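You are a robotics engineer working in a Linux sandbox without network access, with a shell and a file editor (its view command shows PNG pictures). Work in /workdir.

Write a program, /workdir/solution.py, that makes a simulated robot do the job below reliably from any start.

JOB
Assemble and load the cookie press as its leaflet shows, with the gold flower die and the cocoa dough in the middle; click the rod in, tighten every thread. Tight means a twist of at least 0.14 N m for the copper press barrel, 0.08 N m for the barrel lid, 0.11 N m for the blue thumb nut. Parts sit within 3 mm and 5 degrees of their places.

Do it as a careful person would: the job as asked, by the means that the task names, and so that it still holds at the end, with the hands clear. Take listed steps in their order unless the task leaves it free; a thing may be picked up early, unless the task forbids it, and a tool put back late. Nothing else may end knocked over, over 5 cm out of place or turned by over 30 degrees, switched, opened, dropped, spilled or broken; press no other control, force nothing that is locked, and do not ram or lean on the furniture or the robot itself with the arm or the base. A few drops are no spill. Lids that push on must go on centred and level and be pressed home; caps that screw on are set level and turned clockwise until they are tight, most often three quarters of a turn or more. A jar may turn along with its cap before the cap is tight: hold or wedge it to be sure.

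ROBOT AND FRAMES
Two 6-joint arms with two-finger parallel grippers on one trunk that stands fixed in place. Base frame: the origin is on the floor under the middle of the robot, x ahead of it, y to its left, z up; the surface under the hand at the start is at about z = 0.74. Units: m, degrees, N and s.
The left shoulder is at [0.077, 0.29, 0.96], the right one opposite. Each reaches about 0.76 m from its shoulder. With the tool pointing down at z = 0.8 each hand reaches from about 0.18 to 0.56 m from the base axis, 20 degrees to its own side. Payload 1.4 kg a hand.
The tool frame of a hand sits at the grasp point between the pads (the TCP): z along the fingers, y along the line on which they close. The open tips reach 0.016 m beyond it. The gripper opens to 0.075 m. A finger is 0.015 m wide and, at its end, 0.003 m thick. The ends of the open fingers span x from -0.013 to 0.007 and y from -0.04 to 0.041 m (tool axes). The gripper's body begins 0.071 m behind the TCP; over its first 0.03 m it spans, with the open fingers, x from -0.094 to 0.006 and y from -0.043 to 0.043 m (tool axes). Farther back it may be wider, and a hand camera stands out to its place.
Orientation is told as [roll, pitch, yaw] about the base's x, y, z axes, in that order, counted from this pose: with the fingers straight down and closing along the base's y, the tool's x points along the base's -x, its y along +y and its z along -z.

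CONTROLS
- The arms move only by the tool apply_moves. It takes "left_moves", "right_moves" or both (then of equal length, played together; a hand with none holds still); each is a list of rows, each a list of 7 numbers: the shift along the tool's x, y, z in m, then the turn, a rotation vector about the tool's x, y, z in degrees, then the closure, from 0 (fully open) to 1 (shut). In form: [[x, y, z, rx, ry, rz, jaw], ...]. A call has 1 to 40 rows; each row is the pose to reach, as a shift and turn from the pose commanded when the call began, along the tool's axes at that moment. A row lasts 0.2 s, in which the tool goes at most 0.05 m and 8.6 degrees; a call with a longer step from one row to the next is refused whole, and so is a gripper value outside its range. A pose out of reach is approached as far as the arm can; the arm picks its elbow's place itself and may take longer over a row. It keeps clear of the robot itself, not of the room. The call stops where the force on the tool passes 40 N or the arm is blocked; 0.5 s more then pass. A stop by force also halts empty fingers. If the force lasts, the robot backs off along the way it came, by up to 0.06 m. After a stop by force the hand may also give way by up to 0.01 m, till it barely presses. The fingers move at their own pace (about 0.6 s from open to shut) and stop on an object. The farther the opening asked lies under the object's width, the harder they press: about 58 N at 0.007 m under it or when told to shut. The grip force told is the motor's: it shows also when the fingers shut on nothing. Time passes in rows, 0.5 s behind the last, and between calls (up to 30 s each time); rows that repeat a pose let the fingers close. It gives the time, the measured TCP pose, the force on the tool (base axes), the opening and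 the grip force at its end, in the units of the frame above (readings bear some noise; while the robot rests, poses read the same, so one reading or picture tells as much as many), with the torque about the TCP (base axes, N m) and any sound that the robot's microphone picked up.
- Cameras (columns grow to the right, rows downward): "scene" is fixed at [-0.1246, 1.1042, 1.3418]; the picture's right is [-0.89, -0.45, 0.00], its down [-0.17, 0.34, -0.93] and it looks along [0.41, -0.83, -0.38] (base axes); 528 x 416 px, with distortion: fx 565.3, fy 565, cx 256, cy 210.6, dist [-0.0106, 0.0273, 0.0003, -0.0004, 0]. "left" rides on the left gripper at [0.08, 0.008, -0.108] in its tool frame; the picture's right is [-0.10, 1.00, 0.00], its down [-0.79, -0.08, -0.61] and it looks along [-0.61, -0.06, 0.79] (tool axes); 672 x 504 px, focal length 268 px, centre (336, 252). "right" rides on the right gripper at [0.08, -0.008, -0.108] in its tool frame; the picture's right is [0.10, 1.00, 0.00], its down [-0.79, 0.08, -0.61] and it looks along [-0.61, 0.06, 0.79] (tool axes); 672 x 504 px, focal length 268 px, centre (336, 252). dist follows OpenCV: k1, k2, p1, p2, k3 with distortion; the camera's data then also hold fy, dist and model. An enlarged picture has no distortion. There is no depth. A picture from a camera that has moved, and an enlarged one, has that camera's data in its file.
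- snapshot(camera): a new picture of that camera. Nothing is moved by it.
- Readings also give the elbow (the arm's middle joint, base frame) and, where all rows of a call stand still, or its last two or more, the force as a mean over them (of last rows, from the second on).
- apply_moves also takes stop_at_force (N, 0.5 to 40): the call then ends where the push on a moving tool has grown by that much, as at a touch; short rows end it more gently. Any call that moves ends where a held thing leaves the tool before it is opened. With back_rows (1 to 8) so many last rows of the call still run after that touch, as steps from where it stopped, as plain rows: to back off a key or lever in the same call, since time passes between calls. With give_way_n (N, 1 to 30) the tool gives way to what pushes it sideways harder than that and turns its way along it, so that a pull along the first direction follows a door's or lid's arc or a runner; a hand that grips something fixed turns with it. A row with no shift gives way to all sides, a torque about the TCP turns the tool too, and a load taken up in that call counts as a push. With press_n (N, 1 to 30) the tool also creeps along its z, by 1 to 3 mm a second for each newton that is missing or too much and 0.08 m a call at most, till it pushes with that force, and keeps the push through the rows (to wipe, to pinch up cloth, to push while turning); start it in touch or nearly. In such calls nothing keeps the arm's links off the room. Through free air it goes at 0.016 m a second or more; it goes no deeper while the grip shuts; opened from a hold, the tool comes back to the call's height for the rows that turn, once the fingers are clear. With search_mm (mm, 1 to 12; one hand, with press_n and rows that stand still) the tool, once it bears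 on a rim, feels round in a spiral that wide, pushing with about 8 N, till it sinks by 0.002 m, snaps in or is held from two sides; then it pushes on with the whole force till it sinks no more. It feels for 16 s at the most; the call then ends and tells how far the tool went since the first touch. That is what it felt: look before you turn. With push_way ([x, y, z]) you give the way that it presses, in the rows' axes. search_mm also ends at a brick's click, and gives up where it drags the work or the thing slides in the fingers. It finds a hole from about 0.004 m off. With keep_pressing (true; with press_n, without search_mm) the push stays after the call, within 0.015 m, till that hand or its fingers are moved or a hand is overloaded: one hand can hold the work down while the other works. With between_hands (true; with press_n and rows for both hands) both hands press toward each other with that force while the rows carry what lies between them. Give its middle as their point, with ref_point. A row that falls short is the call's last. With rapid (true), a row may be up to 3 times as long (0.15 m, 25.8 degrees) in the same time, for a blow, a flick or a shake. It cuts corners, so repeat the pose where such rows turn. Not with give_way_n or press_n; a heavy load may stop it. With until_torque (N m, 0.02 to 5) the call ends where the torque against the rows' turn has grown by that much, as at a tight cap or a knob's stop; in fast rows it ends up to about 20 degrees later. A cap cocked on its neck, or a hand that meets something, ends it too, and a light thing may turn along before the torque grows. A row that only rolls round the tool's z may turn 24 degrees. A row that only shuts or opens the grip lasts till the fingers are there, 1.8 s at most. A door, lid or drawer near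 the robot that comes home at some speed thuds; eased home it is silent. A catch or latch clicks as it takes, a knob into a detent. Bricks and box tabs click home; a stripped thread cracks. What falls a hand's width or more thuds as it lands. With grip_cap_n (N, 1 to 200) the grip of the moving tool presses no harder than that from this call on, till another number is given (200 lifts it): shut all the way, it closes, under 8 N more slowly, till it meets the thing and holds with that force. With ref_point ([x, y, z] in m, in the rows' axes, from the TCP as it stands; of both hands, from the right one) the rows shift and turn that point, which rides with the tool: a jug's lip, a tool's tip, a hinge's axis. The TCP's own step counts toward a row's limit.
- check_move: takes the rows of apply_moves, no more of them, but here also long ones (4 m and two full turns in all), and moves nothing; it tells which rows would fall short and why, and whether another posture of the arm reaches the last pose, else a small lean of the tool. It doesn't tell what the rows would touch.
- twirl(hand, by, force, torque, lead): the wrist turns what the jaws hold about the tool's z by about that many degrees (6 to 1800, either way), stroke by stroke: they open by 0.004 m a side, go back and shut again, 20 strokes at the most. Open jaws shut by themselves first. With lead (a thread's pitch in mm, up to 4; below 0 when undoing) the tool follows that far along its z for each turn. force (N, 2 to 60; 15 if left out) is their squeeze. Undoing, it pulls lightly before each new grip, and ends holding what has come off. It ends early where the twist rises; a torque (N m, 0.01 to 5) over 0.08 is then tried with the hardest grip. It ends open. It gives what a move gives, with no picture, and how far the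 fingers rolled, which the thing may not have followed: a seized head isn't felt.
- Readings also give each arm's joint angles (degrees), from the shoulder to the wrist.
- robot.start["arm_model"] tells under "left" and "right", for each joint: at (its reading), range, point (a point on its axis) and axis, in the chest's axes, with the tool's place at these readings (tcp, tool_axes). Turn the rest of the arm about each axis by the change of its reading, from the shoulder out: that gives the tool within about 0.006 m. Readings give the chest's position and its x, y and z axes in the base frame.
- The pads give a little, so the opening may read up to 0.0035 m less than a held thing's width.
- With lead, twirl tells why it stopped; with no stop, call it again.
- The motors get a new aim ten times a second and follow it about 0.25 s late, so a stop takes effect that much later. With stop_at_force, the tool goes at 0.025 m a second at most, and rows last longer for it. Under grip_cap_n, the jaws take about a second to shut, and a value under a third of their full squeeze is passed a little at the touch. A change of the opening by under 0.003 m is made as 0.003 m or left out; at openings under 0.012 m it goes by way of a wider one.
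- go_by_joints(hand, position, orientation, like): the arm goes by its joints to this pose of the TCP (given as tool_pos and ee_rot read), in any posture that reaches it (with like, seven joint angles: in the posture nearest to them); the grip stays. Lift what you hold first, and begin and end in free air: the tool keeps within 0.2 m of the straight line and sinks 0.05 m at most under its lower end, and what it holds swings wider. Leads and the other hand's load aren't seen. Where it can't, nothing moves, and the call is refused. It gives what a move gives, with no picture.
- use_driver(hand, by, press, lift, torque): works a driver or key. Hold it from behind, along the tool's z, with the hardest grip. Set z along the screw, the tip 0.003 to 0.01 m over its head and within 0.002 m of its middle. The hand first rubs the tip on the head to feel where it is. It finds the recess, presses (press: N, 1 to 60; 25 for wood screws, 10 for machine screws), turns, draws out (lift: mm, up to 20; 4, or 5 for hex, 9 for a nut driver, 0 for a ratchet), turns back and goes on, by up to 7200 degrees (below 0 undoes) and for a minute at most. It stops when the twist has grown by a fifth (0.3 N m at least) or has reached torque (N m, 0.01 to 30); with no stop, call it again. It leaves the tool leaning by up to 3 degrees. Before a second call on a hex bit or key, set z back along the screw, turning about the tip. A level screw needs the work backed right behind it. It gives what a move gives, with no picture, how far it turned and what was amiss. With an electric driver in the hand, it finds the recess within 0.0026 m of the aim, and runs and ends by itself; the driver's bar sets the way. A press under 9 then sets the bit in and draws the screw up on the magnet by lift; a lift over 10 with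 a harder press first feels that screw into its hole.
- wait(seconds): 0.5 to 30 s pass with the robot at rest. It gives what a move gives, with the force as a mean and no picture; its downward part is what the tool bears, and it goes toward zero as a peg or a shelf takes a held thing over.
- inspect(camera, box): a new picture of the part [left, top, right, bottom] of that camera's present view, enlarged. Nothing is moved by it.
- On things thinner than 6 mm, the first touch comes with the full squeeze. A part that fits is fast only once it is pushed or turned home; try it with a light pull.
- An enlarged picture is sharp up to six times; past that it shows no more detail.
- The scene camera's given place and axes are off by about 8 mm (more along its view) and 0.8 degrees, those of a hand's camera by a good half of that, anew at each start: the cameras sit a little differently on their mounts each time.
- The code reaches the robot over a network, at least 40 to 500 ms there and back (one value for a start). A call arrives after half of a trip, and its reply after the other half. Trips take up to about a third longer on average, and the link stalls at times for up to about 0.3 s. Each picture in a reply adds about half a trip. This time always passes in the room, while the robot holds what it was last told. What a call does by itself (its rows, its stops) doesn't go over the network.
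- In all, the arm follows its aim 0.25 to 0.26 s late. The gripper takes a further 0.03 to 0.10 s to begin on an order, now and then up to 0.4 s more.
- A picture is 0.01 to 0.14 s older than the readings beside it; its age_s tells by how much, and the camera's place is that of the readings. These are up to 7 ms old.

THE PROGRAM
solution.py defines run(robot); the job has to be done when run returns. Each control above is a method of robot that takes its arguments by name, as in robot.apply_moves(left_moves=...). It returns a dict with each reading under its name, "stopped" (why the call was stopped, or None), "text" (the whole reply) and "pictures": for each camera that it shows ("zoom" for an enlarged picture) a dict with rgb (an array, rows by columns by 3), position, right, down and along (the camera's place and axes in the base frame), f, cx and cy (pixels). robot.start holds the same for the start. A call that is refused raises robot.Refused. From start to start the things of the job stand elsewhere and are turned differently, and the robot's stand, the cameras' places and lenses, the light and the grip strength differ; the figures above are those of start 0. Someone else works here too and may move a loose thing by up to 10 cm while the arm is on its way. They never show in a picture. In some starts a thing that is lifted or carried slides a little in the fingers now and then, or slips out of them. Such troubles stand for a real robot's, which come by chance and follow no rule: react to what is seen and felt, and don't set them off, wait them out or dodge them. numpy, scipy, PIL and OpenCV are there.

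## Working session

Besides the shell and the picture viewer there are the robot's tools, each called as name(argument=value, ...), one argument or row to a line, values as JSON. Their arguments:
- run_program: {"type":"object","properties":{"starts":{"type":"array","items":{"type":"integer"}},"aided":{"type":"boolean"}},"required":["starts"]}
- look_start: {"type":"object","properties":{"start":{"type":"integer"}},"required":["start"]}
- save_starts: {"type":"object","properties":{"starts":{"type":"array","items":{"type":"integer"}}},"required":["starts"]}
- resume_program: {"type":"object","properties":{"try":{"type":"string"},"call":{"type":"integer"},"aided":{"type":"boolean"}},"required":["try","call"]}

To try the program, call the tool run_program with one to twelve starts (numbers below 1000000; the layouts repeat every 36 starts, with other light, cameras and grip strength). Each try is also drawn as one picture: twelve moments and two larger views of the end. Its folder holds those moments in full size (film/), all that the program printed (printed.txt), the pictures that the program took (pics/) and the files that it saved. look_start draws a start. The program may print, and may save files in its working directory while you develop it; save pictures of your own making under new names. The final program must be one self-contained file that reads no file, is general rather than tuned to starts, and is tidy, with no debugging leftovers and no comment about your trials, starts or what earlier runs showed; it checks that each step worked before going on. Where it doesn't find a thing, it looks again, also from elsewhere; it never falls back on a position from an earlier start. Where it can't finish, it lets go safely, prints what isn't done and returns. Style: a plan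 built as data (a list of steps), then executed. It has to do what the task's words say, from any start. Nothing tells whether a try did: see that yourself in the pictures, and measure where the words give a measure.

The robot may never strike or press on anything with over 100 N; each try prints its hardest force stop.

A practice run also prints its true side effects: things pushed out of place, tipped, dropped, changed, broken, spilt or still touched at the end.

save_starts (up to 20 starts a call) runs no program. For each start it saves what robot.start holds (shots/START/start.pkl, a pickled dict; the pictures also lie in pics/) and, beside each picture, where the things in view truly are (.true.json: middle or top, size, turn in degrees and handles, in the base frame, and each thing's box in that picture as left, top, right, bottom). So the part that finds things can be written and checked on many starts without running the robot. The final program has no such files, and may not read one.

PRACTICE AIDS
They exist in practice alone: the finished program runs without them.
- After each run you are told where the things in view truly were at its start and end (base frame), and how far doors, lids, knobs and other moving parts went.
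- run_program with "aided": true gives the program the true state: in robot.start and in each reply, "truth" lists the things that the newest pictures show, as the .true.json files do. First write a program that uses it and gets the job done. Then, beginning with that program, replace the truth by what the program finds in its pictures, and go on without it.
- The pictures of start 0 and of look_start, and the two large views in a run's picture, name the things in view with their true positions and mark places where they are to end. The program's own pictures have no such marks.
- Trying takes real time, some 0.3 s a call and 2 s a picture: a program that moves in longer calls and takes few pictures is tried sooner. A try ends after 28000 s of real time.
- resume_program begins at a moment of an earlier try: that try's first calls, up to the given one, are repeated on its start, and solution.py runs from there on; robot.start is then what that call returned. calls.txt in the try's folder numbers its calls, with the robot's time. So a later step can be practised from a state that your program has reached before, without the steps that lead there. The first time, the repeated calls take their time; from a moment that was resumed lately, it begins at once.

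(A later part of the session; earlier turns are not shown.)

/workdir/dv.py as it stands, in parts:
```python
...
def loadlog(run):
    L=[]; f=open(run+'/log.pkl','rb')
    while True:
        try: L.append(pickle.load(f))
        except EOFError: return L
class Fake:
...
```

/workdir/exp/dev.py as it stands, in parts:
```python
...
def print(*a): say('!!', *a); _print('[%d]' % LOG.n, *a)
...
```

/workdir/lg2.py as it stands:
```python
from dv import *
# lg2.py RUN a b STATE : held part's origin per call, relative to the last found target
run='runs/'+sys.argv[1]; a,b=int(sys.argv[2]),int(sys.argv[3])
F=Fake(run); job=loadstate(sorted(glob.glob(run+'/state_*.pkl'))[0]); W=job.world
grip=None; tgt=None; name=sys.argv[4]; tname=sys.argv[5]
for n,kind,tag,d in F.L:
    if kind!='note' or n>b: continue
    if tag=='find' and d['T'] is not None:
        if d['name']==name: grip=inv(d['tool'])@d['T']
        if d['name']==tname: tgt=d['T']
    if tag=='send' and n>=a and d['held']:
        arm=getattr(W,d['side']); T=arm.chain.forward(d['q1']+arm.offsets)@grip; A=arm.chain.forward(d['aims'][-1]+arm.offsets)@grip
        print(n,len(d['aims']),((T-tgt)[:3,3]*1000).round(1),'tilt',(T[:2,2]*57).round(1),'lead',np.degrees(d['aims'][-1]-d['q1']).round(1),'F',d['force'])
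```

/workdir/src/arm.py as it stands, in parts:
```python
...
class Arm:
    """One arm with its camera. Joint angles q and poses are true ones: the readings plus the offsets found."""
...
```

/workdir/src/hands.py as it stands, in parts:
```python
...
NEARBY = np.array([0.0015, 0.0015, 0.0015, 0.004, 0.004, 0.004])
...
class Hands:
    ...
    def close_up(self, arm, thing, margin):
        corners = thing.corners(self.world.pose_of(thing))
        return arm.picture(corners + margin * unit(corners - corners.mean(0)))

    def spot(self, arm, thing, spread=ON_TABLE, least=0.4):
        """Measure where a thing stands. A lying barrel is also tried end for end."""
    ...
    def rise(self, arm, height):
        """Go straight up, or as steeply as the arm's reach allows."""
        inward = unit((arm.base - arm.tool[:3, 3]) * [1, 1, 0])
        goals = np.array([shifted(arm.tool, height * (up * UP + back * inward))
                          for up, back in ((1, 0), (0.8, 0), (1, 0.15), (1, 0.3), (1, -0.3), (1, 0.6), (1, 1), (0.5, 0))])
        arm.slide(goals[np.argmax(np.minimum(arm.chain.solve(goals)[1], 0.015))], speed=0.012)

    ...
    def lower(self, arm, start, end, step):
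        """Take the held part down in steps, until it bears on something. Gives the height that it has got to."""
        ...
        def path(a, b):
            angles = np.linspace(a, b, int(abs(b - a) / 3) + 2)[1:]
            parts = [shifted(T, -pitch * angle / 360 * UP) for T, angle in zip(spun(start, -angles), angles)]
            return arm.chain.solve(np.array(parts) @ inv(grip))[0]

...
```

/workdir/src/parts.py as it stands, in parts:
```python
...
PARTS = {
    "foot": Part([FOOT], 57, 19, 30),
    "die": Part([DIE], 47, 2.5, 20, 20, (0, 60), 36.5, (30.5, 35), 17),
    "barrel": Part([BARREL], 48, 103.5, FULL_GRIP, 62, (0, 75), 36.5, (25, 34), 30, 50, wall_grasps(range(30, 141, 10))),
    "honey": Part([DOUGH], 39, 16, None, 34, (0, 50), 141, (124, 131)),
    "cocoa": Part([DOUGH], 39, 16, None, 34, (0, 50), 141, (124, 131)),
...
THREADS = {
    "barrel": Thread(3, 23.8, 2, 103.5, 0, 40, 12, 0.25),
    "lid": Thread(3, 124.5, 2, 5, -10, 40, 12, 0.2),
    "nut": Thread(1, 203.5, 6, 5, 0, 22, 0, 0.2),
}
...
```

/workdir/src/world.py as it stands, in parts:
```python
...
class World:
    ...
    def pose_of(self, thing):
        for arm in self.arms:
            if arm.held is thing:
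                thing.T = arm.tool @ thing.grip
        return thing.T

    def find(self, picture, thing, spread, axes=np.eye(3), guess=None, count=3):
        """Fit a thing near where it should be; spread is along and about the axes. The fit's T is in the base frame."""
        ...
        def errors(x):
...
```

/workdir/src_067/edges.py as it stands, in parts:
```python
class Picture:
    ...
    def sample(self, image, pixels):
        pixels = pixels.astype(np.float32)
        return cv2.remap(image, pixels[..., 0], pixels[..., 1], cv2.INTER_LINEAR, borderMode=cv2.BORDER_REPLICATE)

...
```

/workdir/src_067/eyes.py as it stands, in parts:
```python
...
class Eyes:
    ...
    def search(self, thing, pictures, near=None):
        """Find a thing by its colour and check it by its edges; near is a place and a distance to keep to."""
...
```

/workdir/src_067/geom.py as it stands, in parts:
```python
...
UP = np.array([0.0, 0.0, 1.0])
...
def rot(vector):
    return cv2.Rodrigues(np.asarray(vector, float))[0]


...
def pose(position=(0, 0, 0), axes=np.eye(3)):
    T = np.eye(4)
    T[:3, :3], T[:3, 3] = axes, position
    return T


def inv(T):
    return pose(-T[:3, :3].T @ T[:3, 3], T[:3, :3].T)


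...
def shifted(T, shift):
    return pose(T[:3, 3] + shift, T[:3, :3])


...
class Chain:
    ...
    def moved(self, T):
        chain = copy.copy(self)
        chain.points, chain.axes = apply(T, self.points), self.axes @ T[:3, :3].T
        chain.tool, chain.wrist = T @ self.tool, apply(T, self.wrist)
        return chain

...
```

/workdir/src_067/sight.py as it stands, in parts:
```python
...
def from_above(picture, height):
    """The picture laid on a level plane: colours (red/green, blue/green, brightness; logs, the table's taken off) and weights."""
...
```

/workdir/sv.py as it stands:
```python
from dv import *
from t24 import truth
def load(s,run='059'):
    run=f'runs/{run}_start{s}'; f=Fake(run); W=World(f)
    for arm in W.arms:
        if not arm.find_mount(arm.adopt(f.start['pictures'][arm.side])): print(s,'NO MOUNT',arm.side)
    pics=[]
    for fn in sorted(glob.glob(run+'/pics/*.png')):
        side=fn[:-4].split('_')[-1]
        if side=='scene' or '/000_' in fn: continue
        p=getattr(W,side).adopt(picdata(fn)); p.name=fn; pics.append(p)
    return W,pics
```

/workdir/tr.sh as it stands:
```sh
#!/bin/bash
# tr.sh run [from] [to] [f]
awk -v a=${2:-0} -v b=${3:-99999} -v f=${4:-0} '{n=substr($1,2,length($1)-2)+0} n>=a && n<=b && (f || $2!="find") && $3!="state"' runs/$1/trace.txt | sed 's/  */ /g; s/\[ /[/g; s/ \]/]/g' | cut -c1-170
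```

run_program(
  starts=[7,8,9,10,11,12,13,14,15,16,17,18],
)

```text
start 7: the program ran to its end; ended at 1133 s after 758 calls; force stops 0; side effects: none; picture: runs/070_start7/film.png
truly, at the start (base frame, m): cookie press foot middle [0.458, 0.019, 0.756], turned -114.0 degrees; flower die middle [0.435, 0.272, 0.763], turned -90.0 degrees; honey dough round middle [0.397, -0.141, 0.759], turned -89.0 degrees; cocoa dough round middle [0.335, -0.107, 0.759], turned -89.0 degrees; honey dough round middle [0.336, -0.178, 0.759], turned -89.0 degrees; press piston middle [0.548, 0.385, 0.753], turned 41.0 degrees; press handle middle [0.559, -0.202, 0.746], turned -33.0 degrees; copper press barrel middle [0.446, 0.186, 0.765], turned 21.0 degrees; piston rod middle [0.57, -0.072, 0.795], turned -72.0 degrees; barrel lid middle [0.331, 0.014, 0.751], turned 71.0 degrees; blue thumb nut middle [0.338, 0.097, 0.748], turned -56.0 degrees; dough plate middle [0.356, -0.142, 0.746], turned -89.0 degrees; star die middle [0.355, 0.272, 0.763], turned -90.0 degrees; die holder middle [0.435, 0.272, 0.75], turned -90.0 degrees; rod holder middle [0.57, -0.072, 0.756], turned -72.0 degrees; ribbon die middle [0.515, 0.272, 0.763], turned -90.0 degrees
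truly, at the end (base frame, m): cookie press foot middle [0.338, 0.35, 0.756], turned 94.0 degrees; flower die middle [0.339, 0.35, 0.76], turned -85.0 degrees; press piston middle [0.338, 0.349, 0.861], turned 26.0 degrees; press handle middle [0.338, 0.35, 0.937], turned 146.0 degrees; copper press barrel middle [0.338, 0.35, 0.82], turned 91.0 degrees; piston rod middle [0.338, 0.349, 0.906], turned -33.0 degrees; barrel lid middle [0.338, 0.35, 0.876], turned 126.0 degrees; blue thumb nut middle [0.338, 0.349, 0.952], turned -14.0 degrees; star die middle [0.355, 0.272, 0.763], turned -90.0 degrees; die holder middle [0.435, 0.272, 0.75], turned -90.0 degrees; sugar bee middle [0.545, 0.46, 0.764], turned 0.0 degrees; ribbon die middle [0.515, 0.272, 0.763], turned -90.0 degrees; dough plate middle [0.356, -0.142, 0.746], turned -89.0 degrees; pick holder middle [0.545, 0.595, 0.752], turned -90.0 degrees; honey-topped comb cake middle [0.63, 0.536, 0.756], turned -90.0 degrees
[53] stand foot: the foot is not where it was
[758] done t 1133 real 2314

start 8: the simulator could not run this start; take another

start 9: the program ran to its end; ended at 1134 s after 457 calls; force stops 0; side effects: none; picture: runs/070_start9/film.png
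truly, at the start (base frame, m): cookie press foot middle [0.368, 0.166, 0.756], turned -114.0 degrees; flower die middle [0.462, 0.36, 0.763], turned -58.0 degrees; honey dough round middle [0.415, -0.07, 0.759], turned -77.0 degrees; cocoa dough round middle [0.347, -0.048, 0.759], turned -77.0 degrees; honey dough round middle [0.363, -0.118, 0.759], turned -77.0 degrees; press piston middle [0.63, 0.109, 0.753], turned -19.0 degrees; press handle middle [0.563, -0.132, 0.746], turned 37.0 degrees; copper press barrel middle [0.583, 0.207, 0.765], turned 150.0 degrees; piston rod middle [0.591, -0.027, 0.795], turned -69.0 degrees; barrel lid middle [0.538, 0.08, 0.751], turned -115.0 degrees; blue thumb nut middle [0.3, 0.26, 0.748], turned -131.0 degrees; dough plate middle [0.375, -0.079, 0.746], turned -77.0 degrees; star die middle [0.394, 0.317, 0.763], turned -58.0 degrees; die holder middle [0.462, 0.36, 0.75], turned -58.0 degrees; ribbon die middle [0.529, 0.403, 0.763], turned -58.0 degrees; rod holder middle [0.591, -0.027, 0.756], turned -69.0 degrees
truly, at the end (base frame, m): cookie press foot middle [0.509, 0.211, 0.777], turned -51.0 degrees; flower die middle [0.502, 0.204, 0.775], turned -46.0 degrees; honey dough round middle [0.415, -0.07, 0.759], turned -77.0 degrees; cocoa dough round middle [0.347, -0.048, 0.759], turned -77.0 degrees; honey dough round middle [0.363, -0.118, 0.759], turned -77.0 degrees; press piston middle [0.63, 0.109, 0.753], turned -19.0 degrees; press handle middle [0.563, -0.132, 0.746], turned 37.0 degrees; copper press barrel middle [0.46, 0.162, 0.77], turned 147.0 degrees; piston rod middle [0.591, -0.027, 0.795], turned -69.0 degrees; barrel lid middle [0.538, 0.08, 0.751], turned -115.0 degrees; blue thumb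 nut middle [0.3, 0.26, 0.748], turned -131.0 degrees; star die middle [0.394, 0.317, 0.763], turned -58.0 degrees; die holder middle [0.462, 0.36, 0.75], turned -58.0 degrees; ribbon die middle [0.529, 0.403, 0.763], turned -58.0 degrees; sugar bee middle [0.545, 0.51, 0.764], turned 0.0 degrees; sugar flower middle [0.545, 0.555, 0.762], turned 0.0 degrees
[152] insert barrel: the foot is not where it was
[209] insert barrel: the foot is not where it was
[266] insert barrel: the foot is not where it was
[323] insert barrel: the foot is not where it was
[380] insert barrel: the foot is not where it was
[437] insert barrel: the foot is not where it was
[457] Not done from insert barrel

start 10: the program ran to its end; ended at 893 s after 605 calls; force stops 0; side effects: none; picture: runs/070_start10/film.png
truly, at the start (base frame, m): cookie press foot middle [0.572, 0.155, 0.756], turned 82.0 degrees; flower die middle [0.491, 0.308, 0.763], turned -88.0 degrees; honey dough round middle [0.431, -0.045, 0.759], turned -95.0 degrees; cocoa dough round middle [0.373, -0.004, 0.759], turned -95.0 degrees; honey dough round middle [0.367, -0.075, 0.759], turned -95.0 degrees; press piston middle [0.322, 0.168, 0.753], turned -61.0 degrees; press handle middle [0.54, -0.103, 0.746], turned 147.0 degrees; copper press barrel middle [0.291, 0.332, 0.765], turned -100.0 degrees; piston rod middle [0.565, -0.013, 0.795], turned -95.0 degrees; barrel lid middle [0.411, 0.15, 0.751], turned -38.0 degrees; blue thumb nut middle [0.268, 0.029, 0.748], turned -115.0 degrees; dough plate middle [0.39, -0.041, 0.746], turned -95.0 degrees; star die middle [0.411, 0.305, 0.763], turned -88.0 degrees; rod holder middle [0.565, -0.013, 0.756], turned -95.0 degrees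; die holder middle [0.491, 0.308, 0.75], turned -88.0 degrees; ribbon die middle [0.571, 0.311, 0.763], turned -88.0 degrees
truly, at the end (base frame, m): cookie press foot middle [0.314, 0.308, 0.756], turned 93.0 degrees; flower die middle [0.314, 0.308, 0.76], turned -42.0 degrees; press piston middle [0.314, 0.308, 0.861], turned -32.0 degrees; press handle middle [0.54, -0.103, 0.746], turned 147.0 degrees; copper press barrel middle [0.314, 0.308, 0.82], turned 85.0 degrees; piston rod middle [0.314, 0.308, 0.906], turned -58.0 degrees; barrel lid middle [0.314, 0.308, 0.876], turned -9.0 degrees; blue thumb nut middle [0.268, 0.029, 0.748], turned -115.0 degrees; star die middle [0.411, 0.305, 0.763], turned -88.0 degrees; die holder middle [0.491, 0.308, 0.75], turned -88.0 degrees; ribbon die middle [0.571, 0.311, 0.763], turned -88.0 degrees; sugar bee middle [0.545, 0.56, 0.764], turned 0.0 degrees; dough plate middle [0.39, -0.041, 0.746], turned -95.0 degrees; sugar flower middle [0.545, 0.605, 0.762], turned 0.0 degrees
[301] insert honey: the honey is not where it was
[442] insert lid: the left arm was stopped: out of reach
[444] insert lid: the left arm was stopped: out of reach
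[446] insert lid: the left arm was stopped: out of reach
[448] insert lid: the left arm was stopped: out of reach
[450] insert lid: the left arm was stopped: out of reach
[597] insert handle: the left arm was stopped: out of reach
[598] insert handle: the left arm was stopped: out of reach
[599] insert handle: the left arm was stopped: out of reach
[600] insert handle: the left arm was stopped: out of reach
[601] insert handle: the left arm was stopped: out of reach
[602] insert handle: the left arm was stopped: out of reach
[603] while letting go: the left arm was stopped: out of reach
[605] while letting go: the left arm was stopped: out of reach
[605] Not done from insert handle

start 11: the simulator could not run this start; take another

start 12: the simulator could not run this start; take another

start 13: the simulator could not run this start; take another

start 14: the simulator could not run this start; take another

start 15: the simulator could not run this start; take another

start 16: the simulator could not run this start; take another

start 17: the program did not end by itself; ended at 109 s after 50 calls; force stops 0; side effects: none; picture: runs/070_start17/film.png
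truly, at the start (base frame, m): cookie press foot middle [0.551, 0.098, 0.756], turned -156.0 degrees; flower die middle [0.486, 0.311, 0.763], turned -90.0 degrees; honey dough round middle [0.407, -0.033, 0.759], turned -76.0 degrees; cocoa dough round middle [0.339, -0.014, 0.759], turned -76.0 degrees; honey dough round middle [0.356, -0.083, 0.759], turned -76.0 degrees; press piston middle [0.391, 0.21, 0.753], turned -166.0 degrees; press handle middle [0.713, -0.127, 0.746], turned -27.0 degrees; copper press barrel middle [0.511, 0.203, 0.765], turned 173.0 degrees; piston rod middle [0.528, -0.031, 0.795], turned -83.0 degrees; barrel lid middle [0.286, 0.227, 0.751], turned -55.0 degrees; blue thumb nut middle [0.421, 0.103, 0.748], turned -71.0 degrees; dough plate middle [0.367, -0.043, 0.746], turned -76.0 degrees; star die middle [0.406, 0.311, 0.763], turned -90.0 degrees; die holder middle [0.486, 0.311, 0.75], turned -90.0 degrees; rod holder middle [0.528, -0.031, 0.756], turned -83.0 degrees; ribbon die middle [0.566, 0.31, 0.763], turned -90.0 degrees
truly, at the end (base frame, m): cookie press foot middle [0.551, 0.098, 0.756], turned -156.0 degrees; flower die middle [0.486, 0.311, 0.763], turned -90.0 degrees; honey dough round middle [0.356, -0.083, 0.759], turned -76.0 degrees; press piston middle [0.391, 0.21, 0.753], turned -166.0 degrees; press handle middle [0.713, -0.127, 0.746], turned -27.0 degrees; copper press barrel middle [0.511, 0.203, 0.765], turned 173.0 degrees; piston rod middle [0.528, -0.031, 0.795], turned -83.0 degrees; barrel lid middle [0.286, 0.227, 0.751], turned -55.0 degrees; blue thumb nut middle [0.421, 0.103, 0.748], turned -71.0 degrees; die holder middle [0.486, 0.311, 0.75], turned -90.0 degrees; star die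 middle [0.406, 0.311, 0.763], turned -90.0 degrees; ribbon die middle [0.566, 0.31, 0.763], turned -90.0 degrees; sugar bee middle [0.545, 0.51, 0.764], turned 0.0 degrees; sugar flower middle [0.545, 0.555, 0.762], turned 0.0 degrees; sugar bee middle [0.545, 0.6, 0.764], turned 0.0 degrees; honey-topped comb cake middle [0.63, 0.586, 0.756], turned -90.0 degrees

start 18: the simulator could not run this start; take another
```

```bash
cd /workdir && ./tr.sh 070_start9 0 215 | head -40; echo; ./tr.sh 070_start9 120 156 1 | head -40
```

```text
[0] == step 0 survey table
[50] == step 1 stand foot
[50] choose_site left [0.34 0.18 0.74] []
[63] take foot left cost 2.0 lean 0 w 55.8 f 29.7 grip err [1.28 -0. 0.38] [0.02 -0.34 0.27]
[70] lower from 6.0 to -9.0 reached 0.0 off [-1.53 0.26] tilt 0.4 F [-2.5 0.7 -1.4]
[73] == step 2 insert die
[83] take die left cost 2.9 lean 0 w 45.9 f 20.4 grip err [-0.39 -0.09 0.2] [-0.14 -0.11 -0.16]
[94] lower from 36.3 to 30.3 reached 32.4 off [0.27 0.82] tilt 0.2 F [0.7 0. -0.9]
[98] in_place die True [-0.98 -0.11 18.7] tilt 0.3
[98] == step 3 insert barrel
[110] take barrel left cost 20.0 lean 21 w 47.1 f 50.8 grip err [2.49 -0. 1.15] [-0.05 -0.57 0.08]
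[118] lower from 29.7 to 14.7 reached 23.1 off [2.32 -0.55] tilt 88.4 F [3. -0.2 -1.4]
[135] take barrel right cost 14.5 lean 49 w 47.1 f 50.7 grip err [-0.87 -0.03 0.58] [-0.25 0.05 0.04]
[147] lower from 37.2 to 25.7 reached 34.8 off [-1.98 -0.24] tilt 0.4 F [-0.2 -0.5 -2.2]
[152] !! insert barrel: the foot is not where it was
[209] !! insert barrel: the foot is not where it was
 File "solution.py", line 2206, in dev_run
 job.do(action, name)
 ~~~~~~^^^^^^^^^^^^^^
 File "solution.py", line 1742, in do
 raise trouble
 File "solution.py", line 1738, in do
 return getattr(self, action)(name)
 ~~~~~~~~~~~~~~~~~~~~~^^^^^^
 File "solution.py", line 1866, in insert
 entry, end = self.line_up(arm, thing)
 ~~~~~~~~~~~~^^^^^^^^^^^^
 File "solution.py", line 1829, in line_up
 hands.spot(arm, self.foot, least=0.3)
 ~~~~~~~~~~^^^^^^^^^^^^^^^^^^^^^^^^^^^
 File "solution.py", line 1542, in spot
 raise Lost(thing, "where it was")
<run_path>.Lost: the foot is not where it was


[121] find barrel sup 0.73 seen 629 shift [-5.43 1.44 0.79] turn [0.02 -0.01 -0.18]
[121] find barrel sup 0.45 seen 420 shift [-5.3 1.24 -0.43] turn [-0.02 0.01 -0.36]
[124] find barrel sup 0.92 seen 369 shift [-0.92 4.92 1.9] turn [0.76 -0.2 0.38]
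[124] find barrel sup 0.65 seen 655 shift [-0.44 5.59 1.85] turn [-1.02 0.27 0.26]
[129] find barrel sup 0.75 seen 297 shift [-0.08 0.21 0.76] turn [0.01 -0. 0.44]
[129] find barrel sup 0.71 seen 599 shift [0.63 0.09 0.76] turn [-0.72 0.19 -0.01]
[135] find barrel sup 0.74 seen 298 shift [0.03 0.96 -0.78] turn [0.02 -0.04 -0.16]
[135] take barrel right cost 14.5 lean 49 w 47.1 f 50.7 grip err [-0.87 -0.03 0.58] [-0.25 0.05 0.04]
[138] find barrel sup 0.75 seen 298 shift [-0.02 -0.02 0.04] turn [-0.01 0.14 0.02]
[139] find foot sup 0.86 seen 189 shift [-3.02 3.54 2.] turn [0.47 -0.03 -0.]
[141] find barrel sup 0.76 seen 298 shift [-0.02 -0.01 -0.01] turn [-0.11 0.23 0.04]
[147] lower from 37.2 to 25.7 reached 34.8 off [-1.98 -0.24] tilt 0.4 F [-0.2 -0.5 -2.2]
[150] find barrel sup 0.75 seen 298 shift [-0.52 -0.04 0.04] turn [-0.24 -0.29 -0.02]
[151] find foot sup 0.00 seen 205 shift [0. 0. 0.] turn [0. 0. -0.]
[152] find foot sup 0.02 seen 233 shift [-0.15 -0.23 0.35] turn [-0.02 -0.03 0.]
[152] !! insert barrel: the foot is not where it was
```

View /workdir/runs/070_start9/film.png

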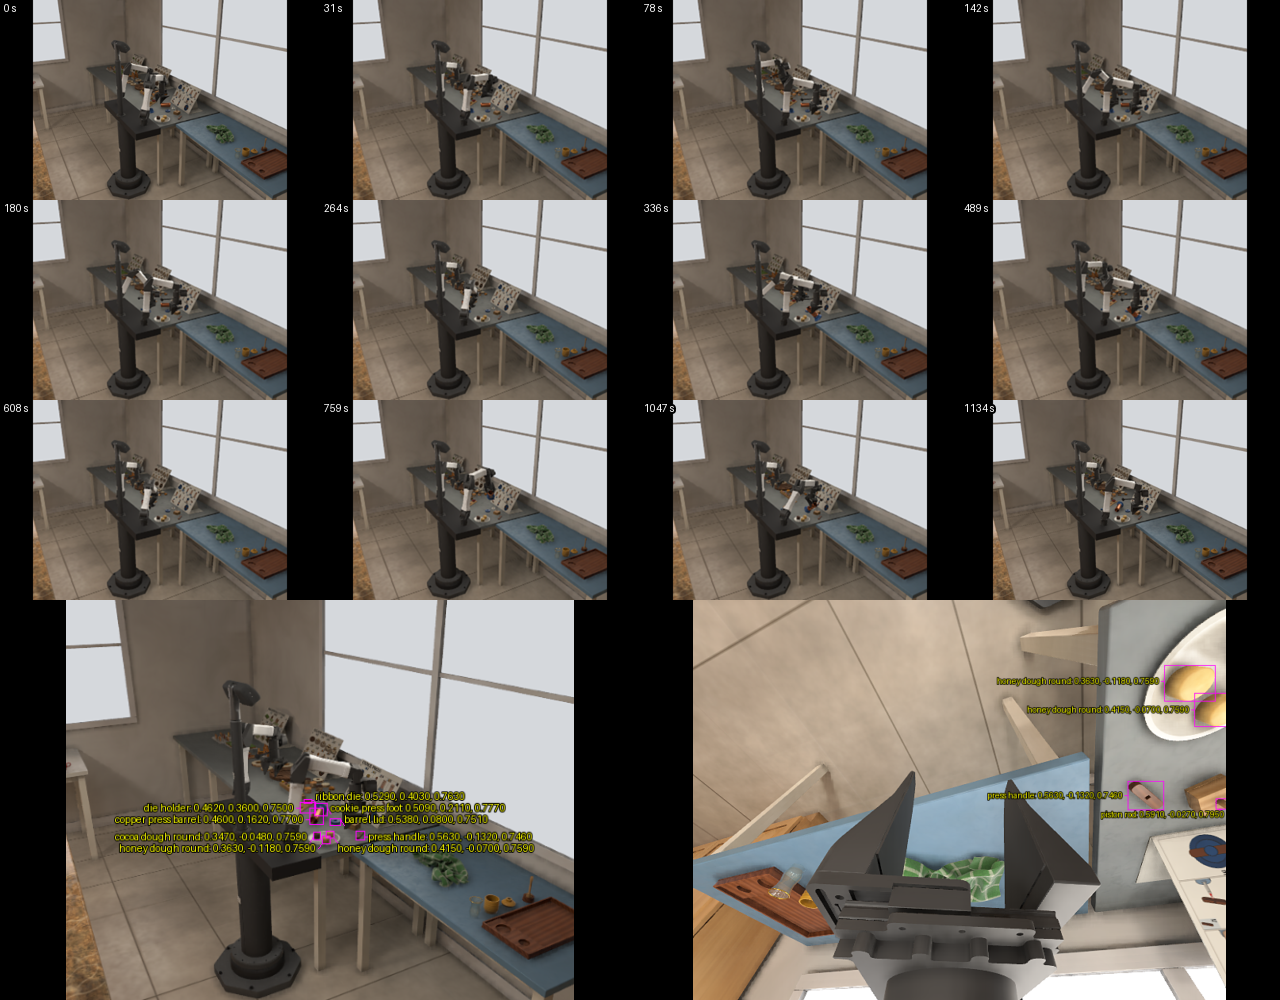

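```bash
cd /workdir && for s in 8 11 12 16 17 18; do echo "$s: $(ls runs/070_start$s | tr '\n' ' ' | cut -c1-100) | $(tail -n 1 runs/070_start$s/trace.txt 2>/dev/null | cut -c1-80) | $(tail -n 2 runs/070_start$s/printed.txt 2>/dev/null| cut -c1-200)"; done; python3 lg2.py 070_start9 139 149 barrel foot
```

```text
8: log.pkl pics printed.txt solution.py trace.txt  | [0] == step 0 survey table | 
11: log.pkl pics printed.txt solution.py trace.txt  | [0] == step 0 survey table | 
12: log.pkl pics printed.txt solution.py trace.txt  | [0] == step 0 survey table | 
16: log.pkl pics printed.txt solution.py trace.txt  | [0] == step 0 survey table | 
17: calls.txt film film.png log.pkl pics printed.txt solution.py trace.txt  | [0] == step 0 survey table | 
18: log.pkl pics printed.txt solution.py state_01.pkl trace.txt  | [50] == step 1 stand foot | 
140 14 [ 3.1  0.5 41.6] tilt [-0.6  0.1] lead [-0.2  0.1 -0.7  0.1 -1.4 -0.1] F [-6.  -4.3 -1. ]
142 3 [-0.4  0.  35.8] tilt [0.1 0.3] lead [ 0.   0.3  0.4 -0.9 -1.6  0.1] F [ 1.2 -0.1  0.8]
143 1 [-0.4  0.1 36. ] tilt [-0.2  0.2] lead [-0.1 -0.5 -0.1 -0.5 -0.6  0. ] F [-2.1 -1.6 -0.6]
144 1 [ 0.2 -0.3 35.8] tilt [-0.1  0.2] lead [-0.  -0.6 -0.1 -0.5 -0.4  0.5] F [-3.6 -3.4 -0.5]
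145 3 [ 0.8 -0.6 33.1] tilt [ 0.2 -0.1] lead [-0.2  0.3  0.4 -1.  -1.1  0.2] F [-1.   0.6 -0.4]
146 3 [-1.4 -0.2 31.9] tilt [ 0.3 -0.1] lead [ 0.1  0.6  0.2 -1.1 -0.3  0.4] F [-1.3 -1.7  2.1]
147 1 [-1.2 -0.4 32.7] tilt [ 0.4 -0.2] lead [-0.  -0.5 -0.2 -0.5 -0.9  0.2] F [-0.2 -0.5 -2.2]
148 2 [-2.5 -1.8 33.8] tilt [0.8 0.2] lead [-0.1 -1.9 -1.   0.3 -1.  -0.1] F [-0.4 -0.5 -3.1]
149 9 [-62.4 -43.9  39. ] tilt [0.5 1. ] lead [ 0.8 -2.2  0.8 -2.4 -0.7  1.5] F [ 2.2  1.6 -2.9]
```

```bash
cd /workdir && ./tr.sh 070_start10 225 470 | grep -v "^ \|^$" | cut -c1-150; cat > t46.py <<'E'
from dv import *
for n,name,kw,r in loadlog(f'runs/070_start10'):
    if name in('note','start'): continue
    for l in r['text'].splitlines():
        if 'out of reach' in l or 'blocked' in l: print(n,len(kw.get('left_moves',kw.get('right_moves',[]))),l[50:200],r['left_tool_pos'],r['left_ee_rot'],r['left_joint angles'])
E
python3 t46.py
```

```text
[227] level barrel 25.5 tilt 0.3
[227] == step 5 insert honey
[244] take honey left cost 3.9 lean 10 w 38.2 f 2.3 grip err [0.92 -0.09 -2.01] [-0.84 -1.56 0.2]
[259] lower from 141.9 to 124.9 reached 126.2 off [1.03 1.06] tilt 0.1 F [-0.3 -0.6 -0.3]
[264] in_place honey True [0.05 -0.23 21.84] tilt 0.3
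[264] == step 6 insert cocoa
[276] take cocoa left cost 3.4 lean 0 w 38.6 f 3.2 grip err [0.31 0.12 -0.69] [0.36 1.36 -0.31]
[293] lower from 141.6 to 124.6 reached 124.7 off [-0.38 0.25] tilt 0.1 F [-3.1 -0.5 -1.9]
[298] in_place cocoa True [-1.59 0.32 50.94] tilt 0.2
[298] == step 7 insert honey
[301] !! insert honey: the honey is not where it was
[325] take honey left cost 3.5 lean 10 w 38.2 f 3.3 grip err [1.63 -0.12 0.09] [-0.98 -1.15 0.72]
[343] lower from 141.8 to 124.8 reached 123.8 off [-0.25 -0.41] tilt 0.2 F [2.7 0. 0.9]
[347] in_place honey True [0.62 0.67 80.99] tilt 1.1
[347] == step 8 insert piston
[355] take piston left cost 1.6 lean 0 w 17.0 f 21.4 grip err [-0.77 0.07 -0.6] [0.15 0.35 -0.32]
[371] lower from 141.5 to 120.5 reached 119.3 off [-0.67 -0.71] tilt 0.3 F [0.3 -0.4 -0.6]
[375] in_place piston True [-0.99 0.48 108.94] tilt 0.1
[375] == step 9 insert rod
[384] take rod left cost 9.9 lean 40 w 8.8 f 56.4 grip err [-1.09 0.16 0.98] [0.07 0.57 0.13]
[403] lower from 139.8 to 124.8 reached 128.2 off [1.61 -0.3] tilt 0.3 F [-1.2 -0.8 0.1]
[407] in_place rod True [-0.39 0.56 124.77] tilt 1.3
[407] == step 10 click rod
[413] flick aim z 67.5
[416] flick aim z 65.0
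[420] flick aim z 66.2
[424] flick aim z 63.5
[428] flick aim z 63.3
[432] flick aim z 63.0
[436] flick aim z 60.9
[440] HEARD heard: snap
[440] flick aim z 58.0
[441] == step 11 insert lid
[442] !! insert lid: the left arm was stopped: out of reach
[444] !! insert lid: the left arm was stopped: out of reach
[446] !! insert lid: the left arm was stopped: out of reach
[448] !! insert lid: the left arm was stopped: out of reach
[450] !! insert lid: the left arm was stopped: out of reach
[465] take lid left cost 2.8 lean 10 w 55.6 f 27.4 grip err [-0. -0.05 -0.03] [0.02 -0.42 -0.17]
442 19 rm can: row 4 (row 4: joint 4 at its end (1 is at the shoulder); short by 0.006 m and 0.0 degrees) [0.2806, 0.3034, 1.021] [-3.8, 2.8, -1.3] [-2.8, 1.6, 0.0, 94.3, 87.2, 86.4, -4.1]
444 19 rm can: row 3 (row 3: joint 4 at its end (1 is at the shoulder); short by 0.015 m and 1.0 degrees) [0.2743, 0.303, 1.0267] [-3.6, 1.2, -1.4] [-2.6, -0.9, 0.0, 95.2, 87.3, 86.5, -4.0]
446 19 rm can: row 2 (row 2: joint 4 at its end (1 is at the shoulder); short by 0.005 m and 0.0 degrees) [0.2707, 0.3027, 1.0311] [-3.5, 0.1, -1.4] [-2.6, -2.6, 0.0, 95.5, 87.4, 86.5, -4.0]
448 20 rm can: row 2 (row 2: joint 4 at its end (1 is at the shoulder); short by 0.008 m and 0.0 degrees) [0.2694, 0.3027, 1.0328] [-3.5, -0.3, -1.3] [-2.7, -3.1, 0.0, 95.6, 87.5, 86.5, -4.0]
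450 20 rm can: row 2 (row 2: joint 4 at its end (1 is at the shoulder); short by 0.008 m and 0.0 degrees) [0.2679, 0.3022, 1.0352] [-3.4, -0.9, -1.4] [-2.6, -3.9, 0.0, 95.7, 87.6, 86.5, -4.0]
597 14 rm can: row 4 (row 4: joint 4 at its end (1 is at the shoulder); short by 0.01 m and 0.0 degrees) [0.3112, 0.3033, 0.9755] [-5.0, 13.9, -2.6] [-2.4, 17.9, 0.0, 89.0, 87.4, 86.2, -4.9]
598 3 rm can: row 1 (row 1: joint 4 at its end (1 is at the shoulder); short by 0.004 m and 0.0 degrees) [0.3114, 0.3031, 0.9776] [-4.9, 13.4, -2.6] [-2.3, 17.5, 0.0, 88.9, 87.4, 86.2, -4.8]
599 3 rm can: row 1 (row 1: joint 4 at its end (1 is at the shoulder); short by 0.004 m and 0.0 degrees) [0.3108, 0.3029, 0.9779] [-5.0, 13.6, -2.5] [-2.4, 17.5, 0.0, 88.9, 87.6, 86.2, -4.8]
600 3 rm can: row 1 (row 1: joint 4 at its end (1 is at the shoulder); short by 0.004 m and 0.0 degrees) [0.311, 0.3026, 0.9785] [-4.9, 13.3, -2.7] [-2.3, 17.2, 0.0, 88.9, 87.6, 86.2, -4.8]
601 3 rm can: row 1 (row 1: joint 4 at its end (1 is at the shoulder); short by 0.004 m and 0.0 degrees) [0.3108, 0.3026, 0.9796] [-4.9, 13.1, -2.5] [-2.3, 17.0, 0.0, 88.9, 87.5, 86.2, -4.7]
602 3 rm can: row 1 (row 1: joint 4 at its end (1 is at the shoulder); short by 0.004 m and 0.0 degrees) [0.3107, 0.3026, 0.9826] [-4.9, 12.3, -2.6] [-2.3, 16.3, 0.0, 88.9, 87.5, 86.2, -4.7]
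603 2 rm can: row 1 (row 1: joint 4 at its end (1 is at the shoulder); short by 0.004 m and 0.0 degrees) [0.3106, 0.3025, 0.9828] [-4.9, 12.4, -2.5] [-2.3, 16.3, 0.0, 88.9, 87.5, 86.2, -4.7]
605 10 rm can: row 2 (row 2: joint 4 at its end (1 is at the shoulder); short by 0.015 m and 0.0 degrees) [0.3097, 0.3025, 0.9858] [-4.9, 11.5, -2.5] [-2.4, 15.3, 0.0, 89.1, 87.5, 86.1, -4.7]
```

```bash
cd /workdir && cat > t47.py <<'E'
from dv import *
import re,collections
D=collections.defaultdict(list)
for run in sorted(glob.glob('runs/06[5-9]_*')+glob.glob('runs/07*_*')):
    if not os.path.exists(run+'/trace.txt'): continue
    step=None
    for l in open(run+'/trace.txt'):
        m=re.search(r'== step \d+ (\w+) (\w+)',l)
        if m: step=m[2]
        m=re.search(r'lower from ([\d.]+) to ([\d.-]+) reached ([\d.-]+)',l)
        if m and step in PARTS and abs(float(m[1])-PARTS[step].entry*1000)<6 and step in('barrel','lid','nut','handle','rod'):
            fz=float(m[1])-PARTS[step].entry*1000
            D[step].append('%s:%.1f(%+.1f)'%(run[6:8]+'_'+run[14:],float(m[3])-fz,fz))
for k,v in D.items(): print(k,' '.join(v))
f=Fake('runs/070_start10'); a=Arm(f,'left'); print(np.degrees(a.chain.low),np.degrees(a.chain.high))
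for run in ['runs/070_start10','runs/067_start5']:
    L=loadlog(run); ok=[];bad=[]
    for k,(n,name,kw,r) in enumerate(L):
        if name=='note' and kw=='send' and r['side']=='left' and not r['adrift']:
            t=L[k-1][3]['text']; (bad if 'joint 4' in t else ok).append(np.degrees(np.max(r['aims'][:,3])))
    print(np.sort(ok)[-6:],np.sort(bad))
E
python3 t47.py; ls t*.py | tr '\n' ' '; grep -n "take_stock" t*.py | head -3
```

```text
barrel 67_1:32.1(+0.8) 67_2:32.1(+0.7) 67_3:32.1(-0.1) 67_4:31.2(+0.4) 67_5:32.7(-0.1) 67_6:31.9(+2.2) 70_10:33.2(+0.4) 70_7:32.1(+0.2) 70_9:34.1(+0.7)
rod 67_1:124.8(+4.1) 67_3:133.6(+4.1) 67_3:139.6(+3.3) 67_3:138.7(+3.4) 67_3:134.3(+3.3) 67_3:134.8(+3.3) 67_3:134.5(+3.3) 67_3:134.4(+3.2) 67_3:134.7(+3.2) 67_3:134.0(+3.3) 67_3:134.5(+3.2) 67_3:134.1(+3.4) 67_3:134.2(+3.4) 67_3:135.1(+3.2) 67_3:125.2(+3.2) 67_5:121.7(+0.6) 67_6:135.3(+4.5) 67_6:122.6(+4.5) 70_10:126.4(+1.8) 70_7:124.2(+0.8)
lid 67_1:131.8(+1.5) 67_3:132.6(+0.8) 67_6:132.0(+2.6) 70_10:178.3(+0.5) 70_10:134.1(+0.6) 70_7:132.8(+0.4)
handle 67_1:195.1(+3.2) 67_6:191.9(+4.3) 67_6:194.3(+4.6) 70_7:195.0(+0.7)
nut 67_1:208.4(+4.3) 67_6:208.8(+4.3) 70_7:211.6(+0.8)
[-148.  -88.    2.  -88.    2. -118.] [173. 118. 175.  88. 178. 118.]
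[82.1  83.38 83.82 86.8  86.84 88.04] [91.35 91.35 91.45 91.47 91.69 92.04 92.35]
[80.44 80.85 80.88 81.17 81.19 81.22] [58.22 78.11 81.03]
t1.py t10.py t11.py t12.py t13.py t14.py t15.py t16.py t17.py t18.py t19.py t2.py t20.py t21.py t22.py t23.py t24.py t25.py t26.py t27.py t28.py t29.py t3.py t30.py t31.py t32.py t33.py t34.py t35.py t36.py t4.py t40.py t41.py t42.py t43.py t44.py t45.py t46.py t47.py t5.py t6.py t7.py t8.py t9.py tries.py t32.py:6:    t0=time.time(); W,pics=load(s); tr=true_things(truth(s)); E=Eyes(W); miss=E.take_stock(pics)
t34.py:4:    W,pics=load(s); E=Eyes(W); print(E.take_stock(pics))
```

```bash
cd /workdir && for p in barrel lid handle nut rod; do echo "$p: $(grep -h "in_place $p\|level $p" runs/067_*/trace.txt runs/070_*/trace.txt | sed 's/^\[[0-9]*\] *//; s/  */ /g; s/\[ /[/; s/ \]/]/; s/ tilt /t/; s/in_place [a-z]* //; s/level [a-z]* /L/' | tr '\n' '|')"; done; python3 lg2.py 070_start7 600 640 nut rod | head -30; ./tr.sh 070_start7 590 660 | cut -c1-150
```

```text
barrel: True [0.01 0.08 30.23]t0.0|L30.2t0.3|L24.3t0.3|True [0. -0.08 30.29]t0.2|L30.3t0.1|L24.3t0.4|True [0.37 0.46 30.11]t0.3|L30.2t0.2|L24.2t0.4|True [0.72 0.77 31.1]t0.5|L30.3t0.2|L24.3t0.5|True [0.61 -0.66 30.13]t0.6|L30.2t0.1|L24.2t0.4|True [0.42 0.8 30.1]t0.5|L30.3t0.4|L24.4t0.6|True [0.1 -0.04 31.33]t0.1|L31.3t0.1|L25.5t0.3|True [0.86 -0.57 31.39]t0.3|L30.9t0.3|L24.8t0.5|
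lid: True [-1.14 -0.2 132.83]t0.0|L132.5t0.4|L126.7t0.4|True [-1.16 0.18 132.9]t0.0|L132.6t0.4|L126.8t0.3|True [-1.38 -0.33 133.04]t0.1|L132.9t0.2|L126.9t0.6|True [-1.77 0.16 135.35]t0.6|L134.2t0.3|L128.0t0.3|True [-0.81 1.47 133.85]t0.1|L133.7t0.4|L127.8t0.3|
handle: True [1.88 1.11 188.07]t0.9|False [2.33 -1.45 184.39]t4.6|False [1.06 -0.68 187.06]t0.8|True [0.74 2.11 188.04]t0.3|True [-0.04 -0.88 190.56]t1.4|
nut: True [-0.55 0.43 209.3]t1.4|L209.2t3.1|L203.5t0.6|True [-1.13 0. 209.64]t1.2|L212.3t2.4|L204.8t1.7|True [-1.63 1.74 212.13]t2.2|L212.9t3.4|L206.2t2.1|
rod: True [-0.38 -0.26 119.92]t0.0|True [-0.33 -0.48 119.44]t0.6|True [-0.96 0.45 119.95]t0.1|True [0.97 -0.83 119.29]t0.8|True [-0.39 0.56 124.77]t1.3|True [-0.97 0.99 121.84]t0.7|
600 3 [ 0.6  0.2 94.9] tilt [ 0.1 -0. ] lead [-0.1 -0.7  0.6 -0.6  0.1  0.1] F [2.5 0.6 0.6]
601 3 [ 0.6  0.3 93.4] tilt [-0. -0.] lead [-0.4 -0.6  0.6 -0.7 -0.2 -0.1] F [1.7 0.5 1.1]
602 3 [ 1.2  0.6 91.1] tilt [-0.2  0. ] lead [-0.1  0.8  0.6 -0.5 -0.4 -0.3] F [0.5 0.2 4.3]
603 1 [ 1.2  0.3 91.4] tilt [-0.1 -0.1] lead [-0.3  0.  -0.  -0.2 -0.3 -0.3] F [-1.  -0.1  1.5]
604 2 [ 1.2  0.5 91.4] tilt [-0.1 -0.1] lead [-0.2  0.  -0.  -0.2 -0.3 -0.3] F [-0.01  0.1   0.05]
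[591] take nut left cost 3.1 lean 10 w 25.2 f 23.1 grip err [1.28 0.04 1.49] [-0.1 1.03 0.04]
[603] lower from 217.3 to 206.8 reached 212.4 off [0.59 -0.04] tilt 0.1 F [-1. -0.1 1.5]
[607] in_place nut True [-1.63 1.74 212.13] tilt 2.2
[607] == step 15 screw nut
[621] level nut 212.9 tilt 3.4
[629] twist nut asked 180 screwed 179 result None tq [0.05 -0.05 0.07] F [2.5 1. 0.9] w 24.8
[638] twist nut asked 180 screwed 359 result None tq [-0.02 0.04 0.02] F [1.8 0.5 0.9] w 24.8
[646] twist nut asked 180 screwed 538 result None tq [-0.07 0.07 0.04] F [1.6 0. 0.4] w 24.8
[655] twist nut asked 180 screwed 717 result None tq [-0.02 -0.08 0.03] F [1.4 0.6 1.8] w 24.8
```

```bash
cd /workdir && cat t32.py; grep -n "def load" -A12 t24.py t2[5-9].py t3[01].py | head -40; python3 -c "
import resource,numpy,cv2
from scipy import ndimage, optimize, spatial
from scipy.spatial.transform import Rotation
print('base',resource.getrusage(0).ru_maxrss/1024)"; python3 - <<'E'
import resource,sys,time
sys.argv=['t32.py','4']; t=time.time()
exec(open('t32.py').read())
print('peak',resource.getrusage(0).ru_maxrss/1024,time.time()-t)
E
```

```text
from sv import *
from t29 import align
os.makedirs('cal',exist_ok=True)
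ims=[]
for s in map(int,sys.argv[1:]):
    t0=time.time(); W,pics=load(s); tr=true_things(truth(s)); E=Eyes(W); miss=E.take_stock(pics)
    pairs=[(m,min((t for t in tr if t.name==m.name),key=lambda t:np.linalg.norm(t.middle()-m.middle()))) for m in W.things if any(t.name==m.name for t in tr)]
    pairs=[(m,t) for m,t in pairs if m.name!='other die' or np.linalg.norm(m.middle()-t.middle())<0.05]
    X=align(np.array([t.middle()[:2] for m,t in pairs]),np.array([m.middle()[:2] for m,t in pairs]))
    err={m.name:np.linalg.norm(apply(X,t.middle())[:2]-m.middle()[:2])*1000 for m,t in pairs}
    ang={m.name:math.degrees(wrap(angle_about(UP,(X@t.T)[:3,a],m.T[:3,a]),per)) for m,t in pairs for n,a,per in (('barrel',2,2*math.pi),('handle',0,math.pi),('rod holder',0,math.pi/2)) if m.name==n}
    print(s,'%.0fs'%(time.time()-t0),miss,{k:round(v) for k,v in err.items() if v>1.9},{k:round(v) for k,v in ang.items()},(X[:2,3]*1000).round(),np.degrees(W.left.offsets).round(1))
    pickle.dump(dict(errors=[a.errors for a in W.arms],things=[(t.name,t.T) for t in W.things],true={W.things.index(m):t.middle() for m,t in pairs},mounts=[a.mount for a in W.arms],table=W.table,clutter=[t.body[0][0].corners for t in W.things if t.name=='clutter']),open(f'cal/{s}.pkl','wb'))
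    im=np.dstack([(200*colour_map(pics,0.0,bare)[0]).astype(np.uint8)]*3)
    for t in W.things:
        c=t.corners(); c=c[c[:,2]<0.741] if t.name=='clutter' else c
        cv2.polylines(im,[cv2.convexHull(np.int32((c[:,:2]-GRID[0,0])/CELL)[:,::-1].copy())],True,(0,255,0) if t.name!='clutter' else (255,0,0) if t.corners()[:,2].max()>0.9 else (255,160,0))
    im[np.abs(W.inside(GRID))<0.002]=(0,100,255); ims.append(im[::-1,::-1])
savemont(ims,cols=4)
base 90.0390625
4 12s [] {} {'barrel': 0, 'rod holder': 0, 'handle': 0} [-2.  1.] [-0.5  0.3 -1.   2.4  1.  -3.5]Traceback (most recent call last):
  File "<stdin>", line 4, in <module>
TypeError: unsupported operand type(s) for -: 'float' and 'Thing'
```

```bash
cd /workdir && cat > sub.py <<'E'
def sub(f,a,b,n=1):
    s=open(f'/workdir/src/{f}.py').read(); assert s.count(a)==n,(f,a,s.count(a)); open(f'/workdir/src/{f}.py','w').write(s.replace(a,b))
E
cat > mem.py <<'E'
import resource,sys,time as _t
_t0=_t.time()
exec(open('t32.py').read().replace("pickle.dump","(lambda *a:0)").replace("open(f'cal/{s}.pkl','wb')","0"))
print('peak',resource.getrusage(0).ru_maxrss/1024,_t.time()-_t0)
E
python3 mem.py 4; python3 - <<'E'
from sub import sub
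sub('geom','import copy\nimport math\n','import copy\nimport functools\nimport math\n')
sub('edges','''        self.smooth = cv2.GaussianBlur(self.rgb.astype(np.float32), (0, 0), 0.8)
        self.maps = {}
        gx, gy = (cv2.Sobel(self.smooth, cv2.CV_32F, dx, 1 - dx) / 8 for dx in (1, 0))
        xx, yy, xy = (np.einsum("ijk,ijk->ij", a, b) for a, b in ((gx, gx), (gy, gy), (gx, gy)))
        self.grain = max(math.sqrt(np.median(xx + yy)), 0.9)
        self.edge_ways = np.dstack([xx - yy, 2 * xy]) / (xx + yy + (3 * self.grain + 1.5) ** 2)[..., None]
''','''        self.maps = {}

    @functools.lru_cache(maxsize=2)
    def smooth(self):
        return cv2.GaussianBlur(self.rgb.astype(np.float32), (0, 0), 0.8)

    @functools.lru_cache(maxsize=2)
    def edge_ways(self):
        """Each pixel's edge as a vector at twice its angle, near 1 long where it stands out from the grain."""
        gx, gy = (cv2.Sobel(self.smooth(), cv2.CV_32F, dx, 1 - dx, scale=1 / 8) for dx in (1, 0))
        xx, yy, xy = (cv2.transform(a * b, np.ones((1, 3))) for a, b in ((gx, gx), (gy, gy), (gx, gy)))
        self.grain = max(math.sqrt(np.median((xx + yy)[::3, ::3])), 0.9)
        return np.dstack([xx - yy, 2 * xy]) / (xx + yy + (3 * self.grain + 1.5) ** 2)[..., None]
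''')
sub('edges','self.sample(self.smooth, pixels','self.sample(self.smooth(), pixels')
sub('edges','picture.edge_ways,','picture.edge_ways(),')
sub('sight','picture.sample(picture.smooth, pixels)','picture.sample(picture.smooth(), pixels)')
sub('sight','''np.nan_to_num(colour).astype(np.float32), (weight * np.isfinite(colour[..., 0])).astype(np.float32)
    return picture.maps[height]
''','''np.float16(np.nan_to_num(colour)), np.float16(weight * np.isfinite(colour[..., 0]))
    return picture.maps[height]
''')
sub('sight','''    maps = [from_above(picture, height) for picture in pictures]
    weight = sum(w for _, w in maps)
    return sum(test(*np.moveaxis(colour, -1, 0)) * w for colour, w in maps) / (weight + 1e-3), weight
''','''    passed = weight = np.float32(0)
    for picture in pictures:
        colour, own = map(np.float32, from_above(picture, height))
        passed, weight = passed + test(*np.moveaxis(colour, -1, 0)) * own, weight + own
    return passed / (weight + 1e-3), weight
''')
# limits
sub('arm','''        return errors[:6], self.told.moved(stand), pose(axes=rot(errors[11:])) @ self.seen_mount
''','''        chain = self.told.moved(stand)
        chain.low, chain.high = chain.low + errors[:6], chain.high + errors[:6]
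        return errors[:6], chain, pose(axes=rot(errors[11:])) @ self.seen_mount
''')
sub('arm','''        for _ in range(3):
            tools = self.chain''','''        aims = np.clip(aims, self.told.low, self.told.high)
        for _ in range(3):
            tools = self.chain''')
sub('hands','/ (1 + 0.035 / (sight @ sight))','/ (1 + 0.12 / (sight @ sight))')
sub('job','''            if reached - self.foot.T[2, 3] < part.release[1]:
                break
''','''            if reached - self.foot.T[2, 3] < part.release[1] or name in THREADS and self.caught(arm):
                break
''')
sub('job','''    def rest_height(self, thing):''','''    def caught(self, arm):
        """Try with a light lift whether the held part's thread has taken, so that the press comes along; if so, set it back."""
        world, hands, foot = self.world, self.hands, self.foot
        hands.spot(arm, foot, least=0.3)
        low, before = world.pose_of(arm.held), arm.tool
        hands.rise(arm, 0.012)
        picture = hands.close_up(arm, foot, 0.015)
        fits = [world.find(picture, foot, NEARBY * [0.6, 0.6, 0.6, 3, 3, 1], guess=T, count=1) for T in (foot.T, arm.tool @ inv(before) @ foot.T)]
        left, lifted = [fit.merit if fit else 0 for fit in fits]
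        if lifted < max(left, 0.3):
            return False
        hands.lower(arm, world.pose_of(arm.held), shifted(low, -0.005 * UP), 0.003)
        return True

    def rest_height(self, thing):''')
sub('parts','36.5, (25, 34), 30,','36.5, (25, 34.5), 30,')
sub('parts','204, (126, 134.5), 131','204, (126, 135), 131')
sub('parts','216.5, (206, 211.7), 209.7','216.5, (206, 212), 209.7')
E
grep -n "grain" src/*.py; python3 mem.py 4; ./tr.sh 070_start10 465 600 | cut -c1-150
```

```text
4 13s [] {} {'barrel': 0, 'rod holder': 0, 'handle': 0} [-2.  1.] [-0.5  0.3 -1.   2.4  1.  -3.5]
peak 453.03515625 12.919774770736694
src/edges.py:19:        """Each pixel's edge as a vector at twice its angle, near 1 long where it stands out from the grain."""
src/edges.py:22:        self.grain = max(math.sqrt(np.median((xx + yy)[::3, ::3])), 0.9)
src/edges.py:23:        return np.dstack([xx - yy, 2 * xy]) / (xx + yy + (3 * self.grain + 1.5) ** 2)[..., None]
src/edges.py:192:    sure = np.clip((m - 1.6 * picture.grain) / (2 * picture.grain + 3), 0, 1) * (merit[rows, best] > 0)
4 15s [] {} {'barrel': 0, 'rod holder': 0, 'handle': 0} [-2.  1.] [-0.5  0.3 -1.   2.4  1.  -3.5]
peak 258.578125 15.781170845031738
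[465] take lid left cost 2.8 lean 10 w 55.6 f 27.4 grip err [-0. -0.05 -0.03] [0.02 -0.42 -0.17]
[485] lower from 204.5 to 126.5 reached 178.8 off [-0.34 0.29] tilt 0.3 F [-0.3 0.2 0.3]
[521] lower from 204.6 to 126.6 reached 134.7 off [-2.09 -0.4] tilt 0.4 F [-0.5 -0.4 -0.4]
[525] in_place lid True [-1.77 0.16 135.35] tilt 0.6
[525] == step 12 screw lid
[528] level lid 134.2 tilt 0.3
[542] twist lid asked 245 screwed 244 result None tq [0.02 -0.21 -0.02] F [0.2 -1.4 3.6] w 55.8
[557] twist lid asked 245 screwed 489 result None tq [0.05 0. 0.01] F [1.1 -0.5 5.2] w 55.8
[571] twist lid asked 191 screwed 680 result None tq [-0.01 -0.05 0.03] F [0.1 -0.6 4.] w 55.9
[590] twist lid asked 70 screwed 723 result 0.30000000000000004 tq [-0.01 -0.15 -0.04] F [-2.6 0.5 8.2] w 56.1
[596] level lid 128.0 tilt 0.3
[596] == step 13 insert handle
[597] !! insert handle: the left arm was stopped: out of reach
[598] !! insert handle: the left arm was stopped: out of reach
[599] !! insert handle: the left arm was stopped: out of reach
[600] !! insert handle: the left arm was stopped: out of reach
```

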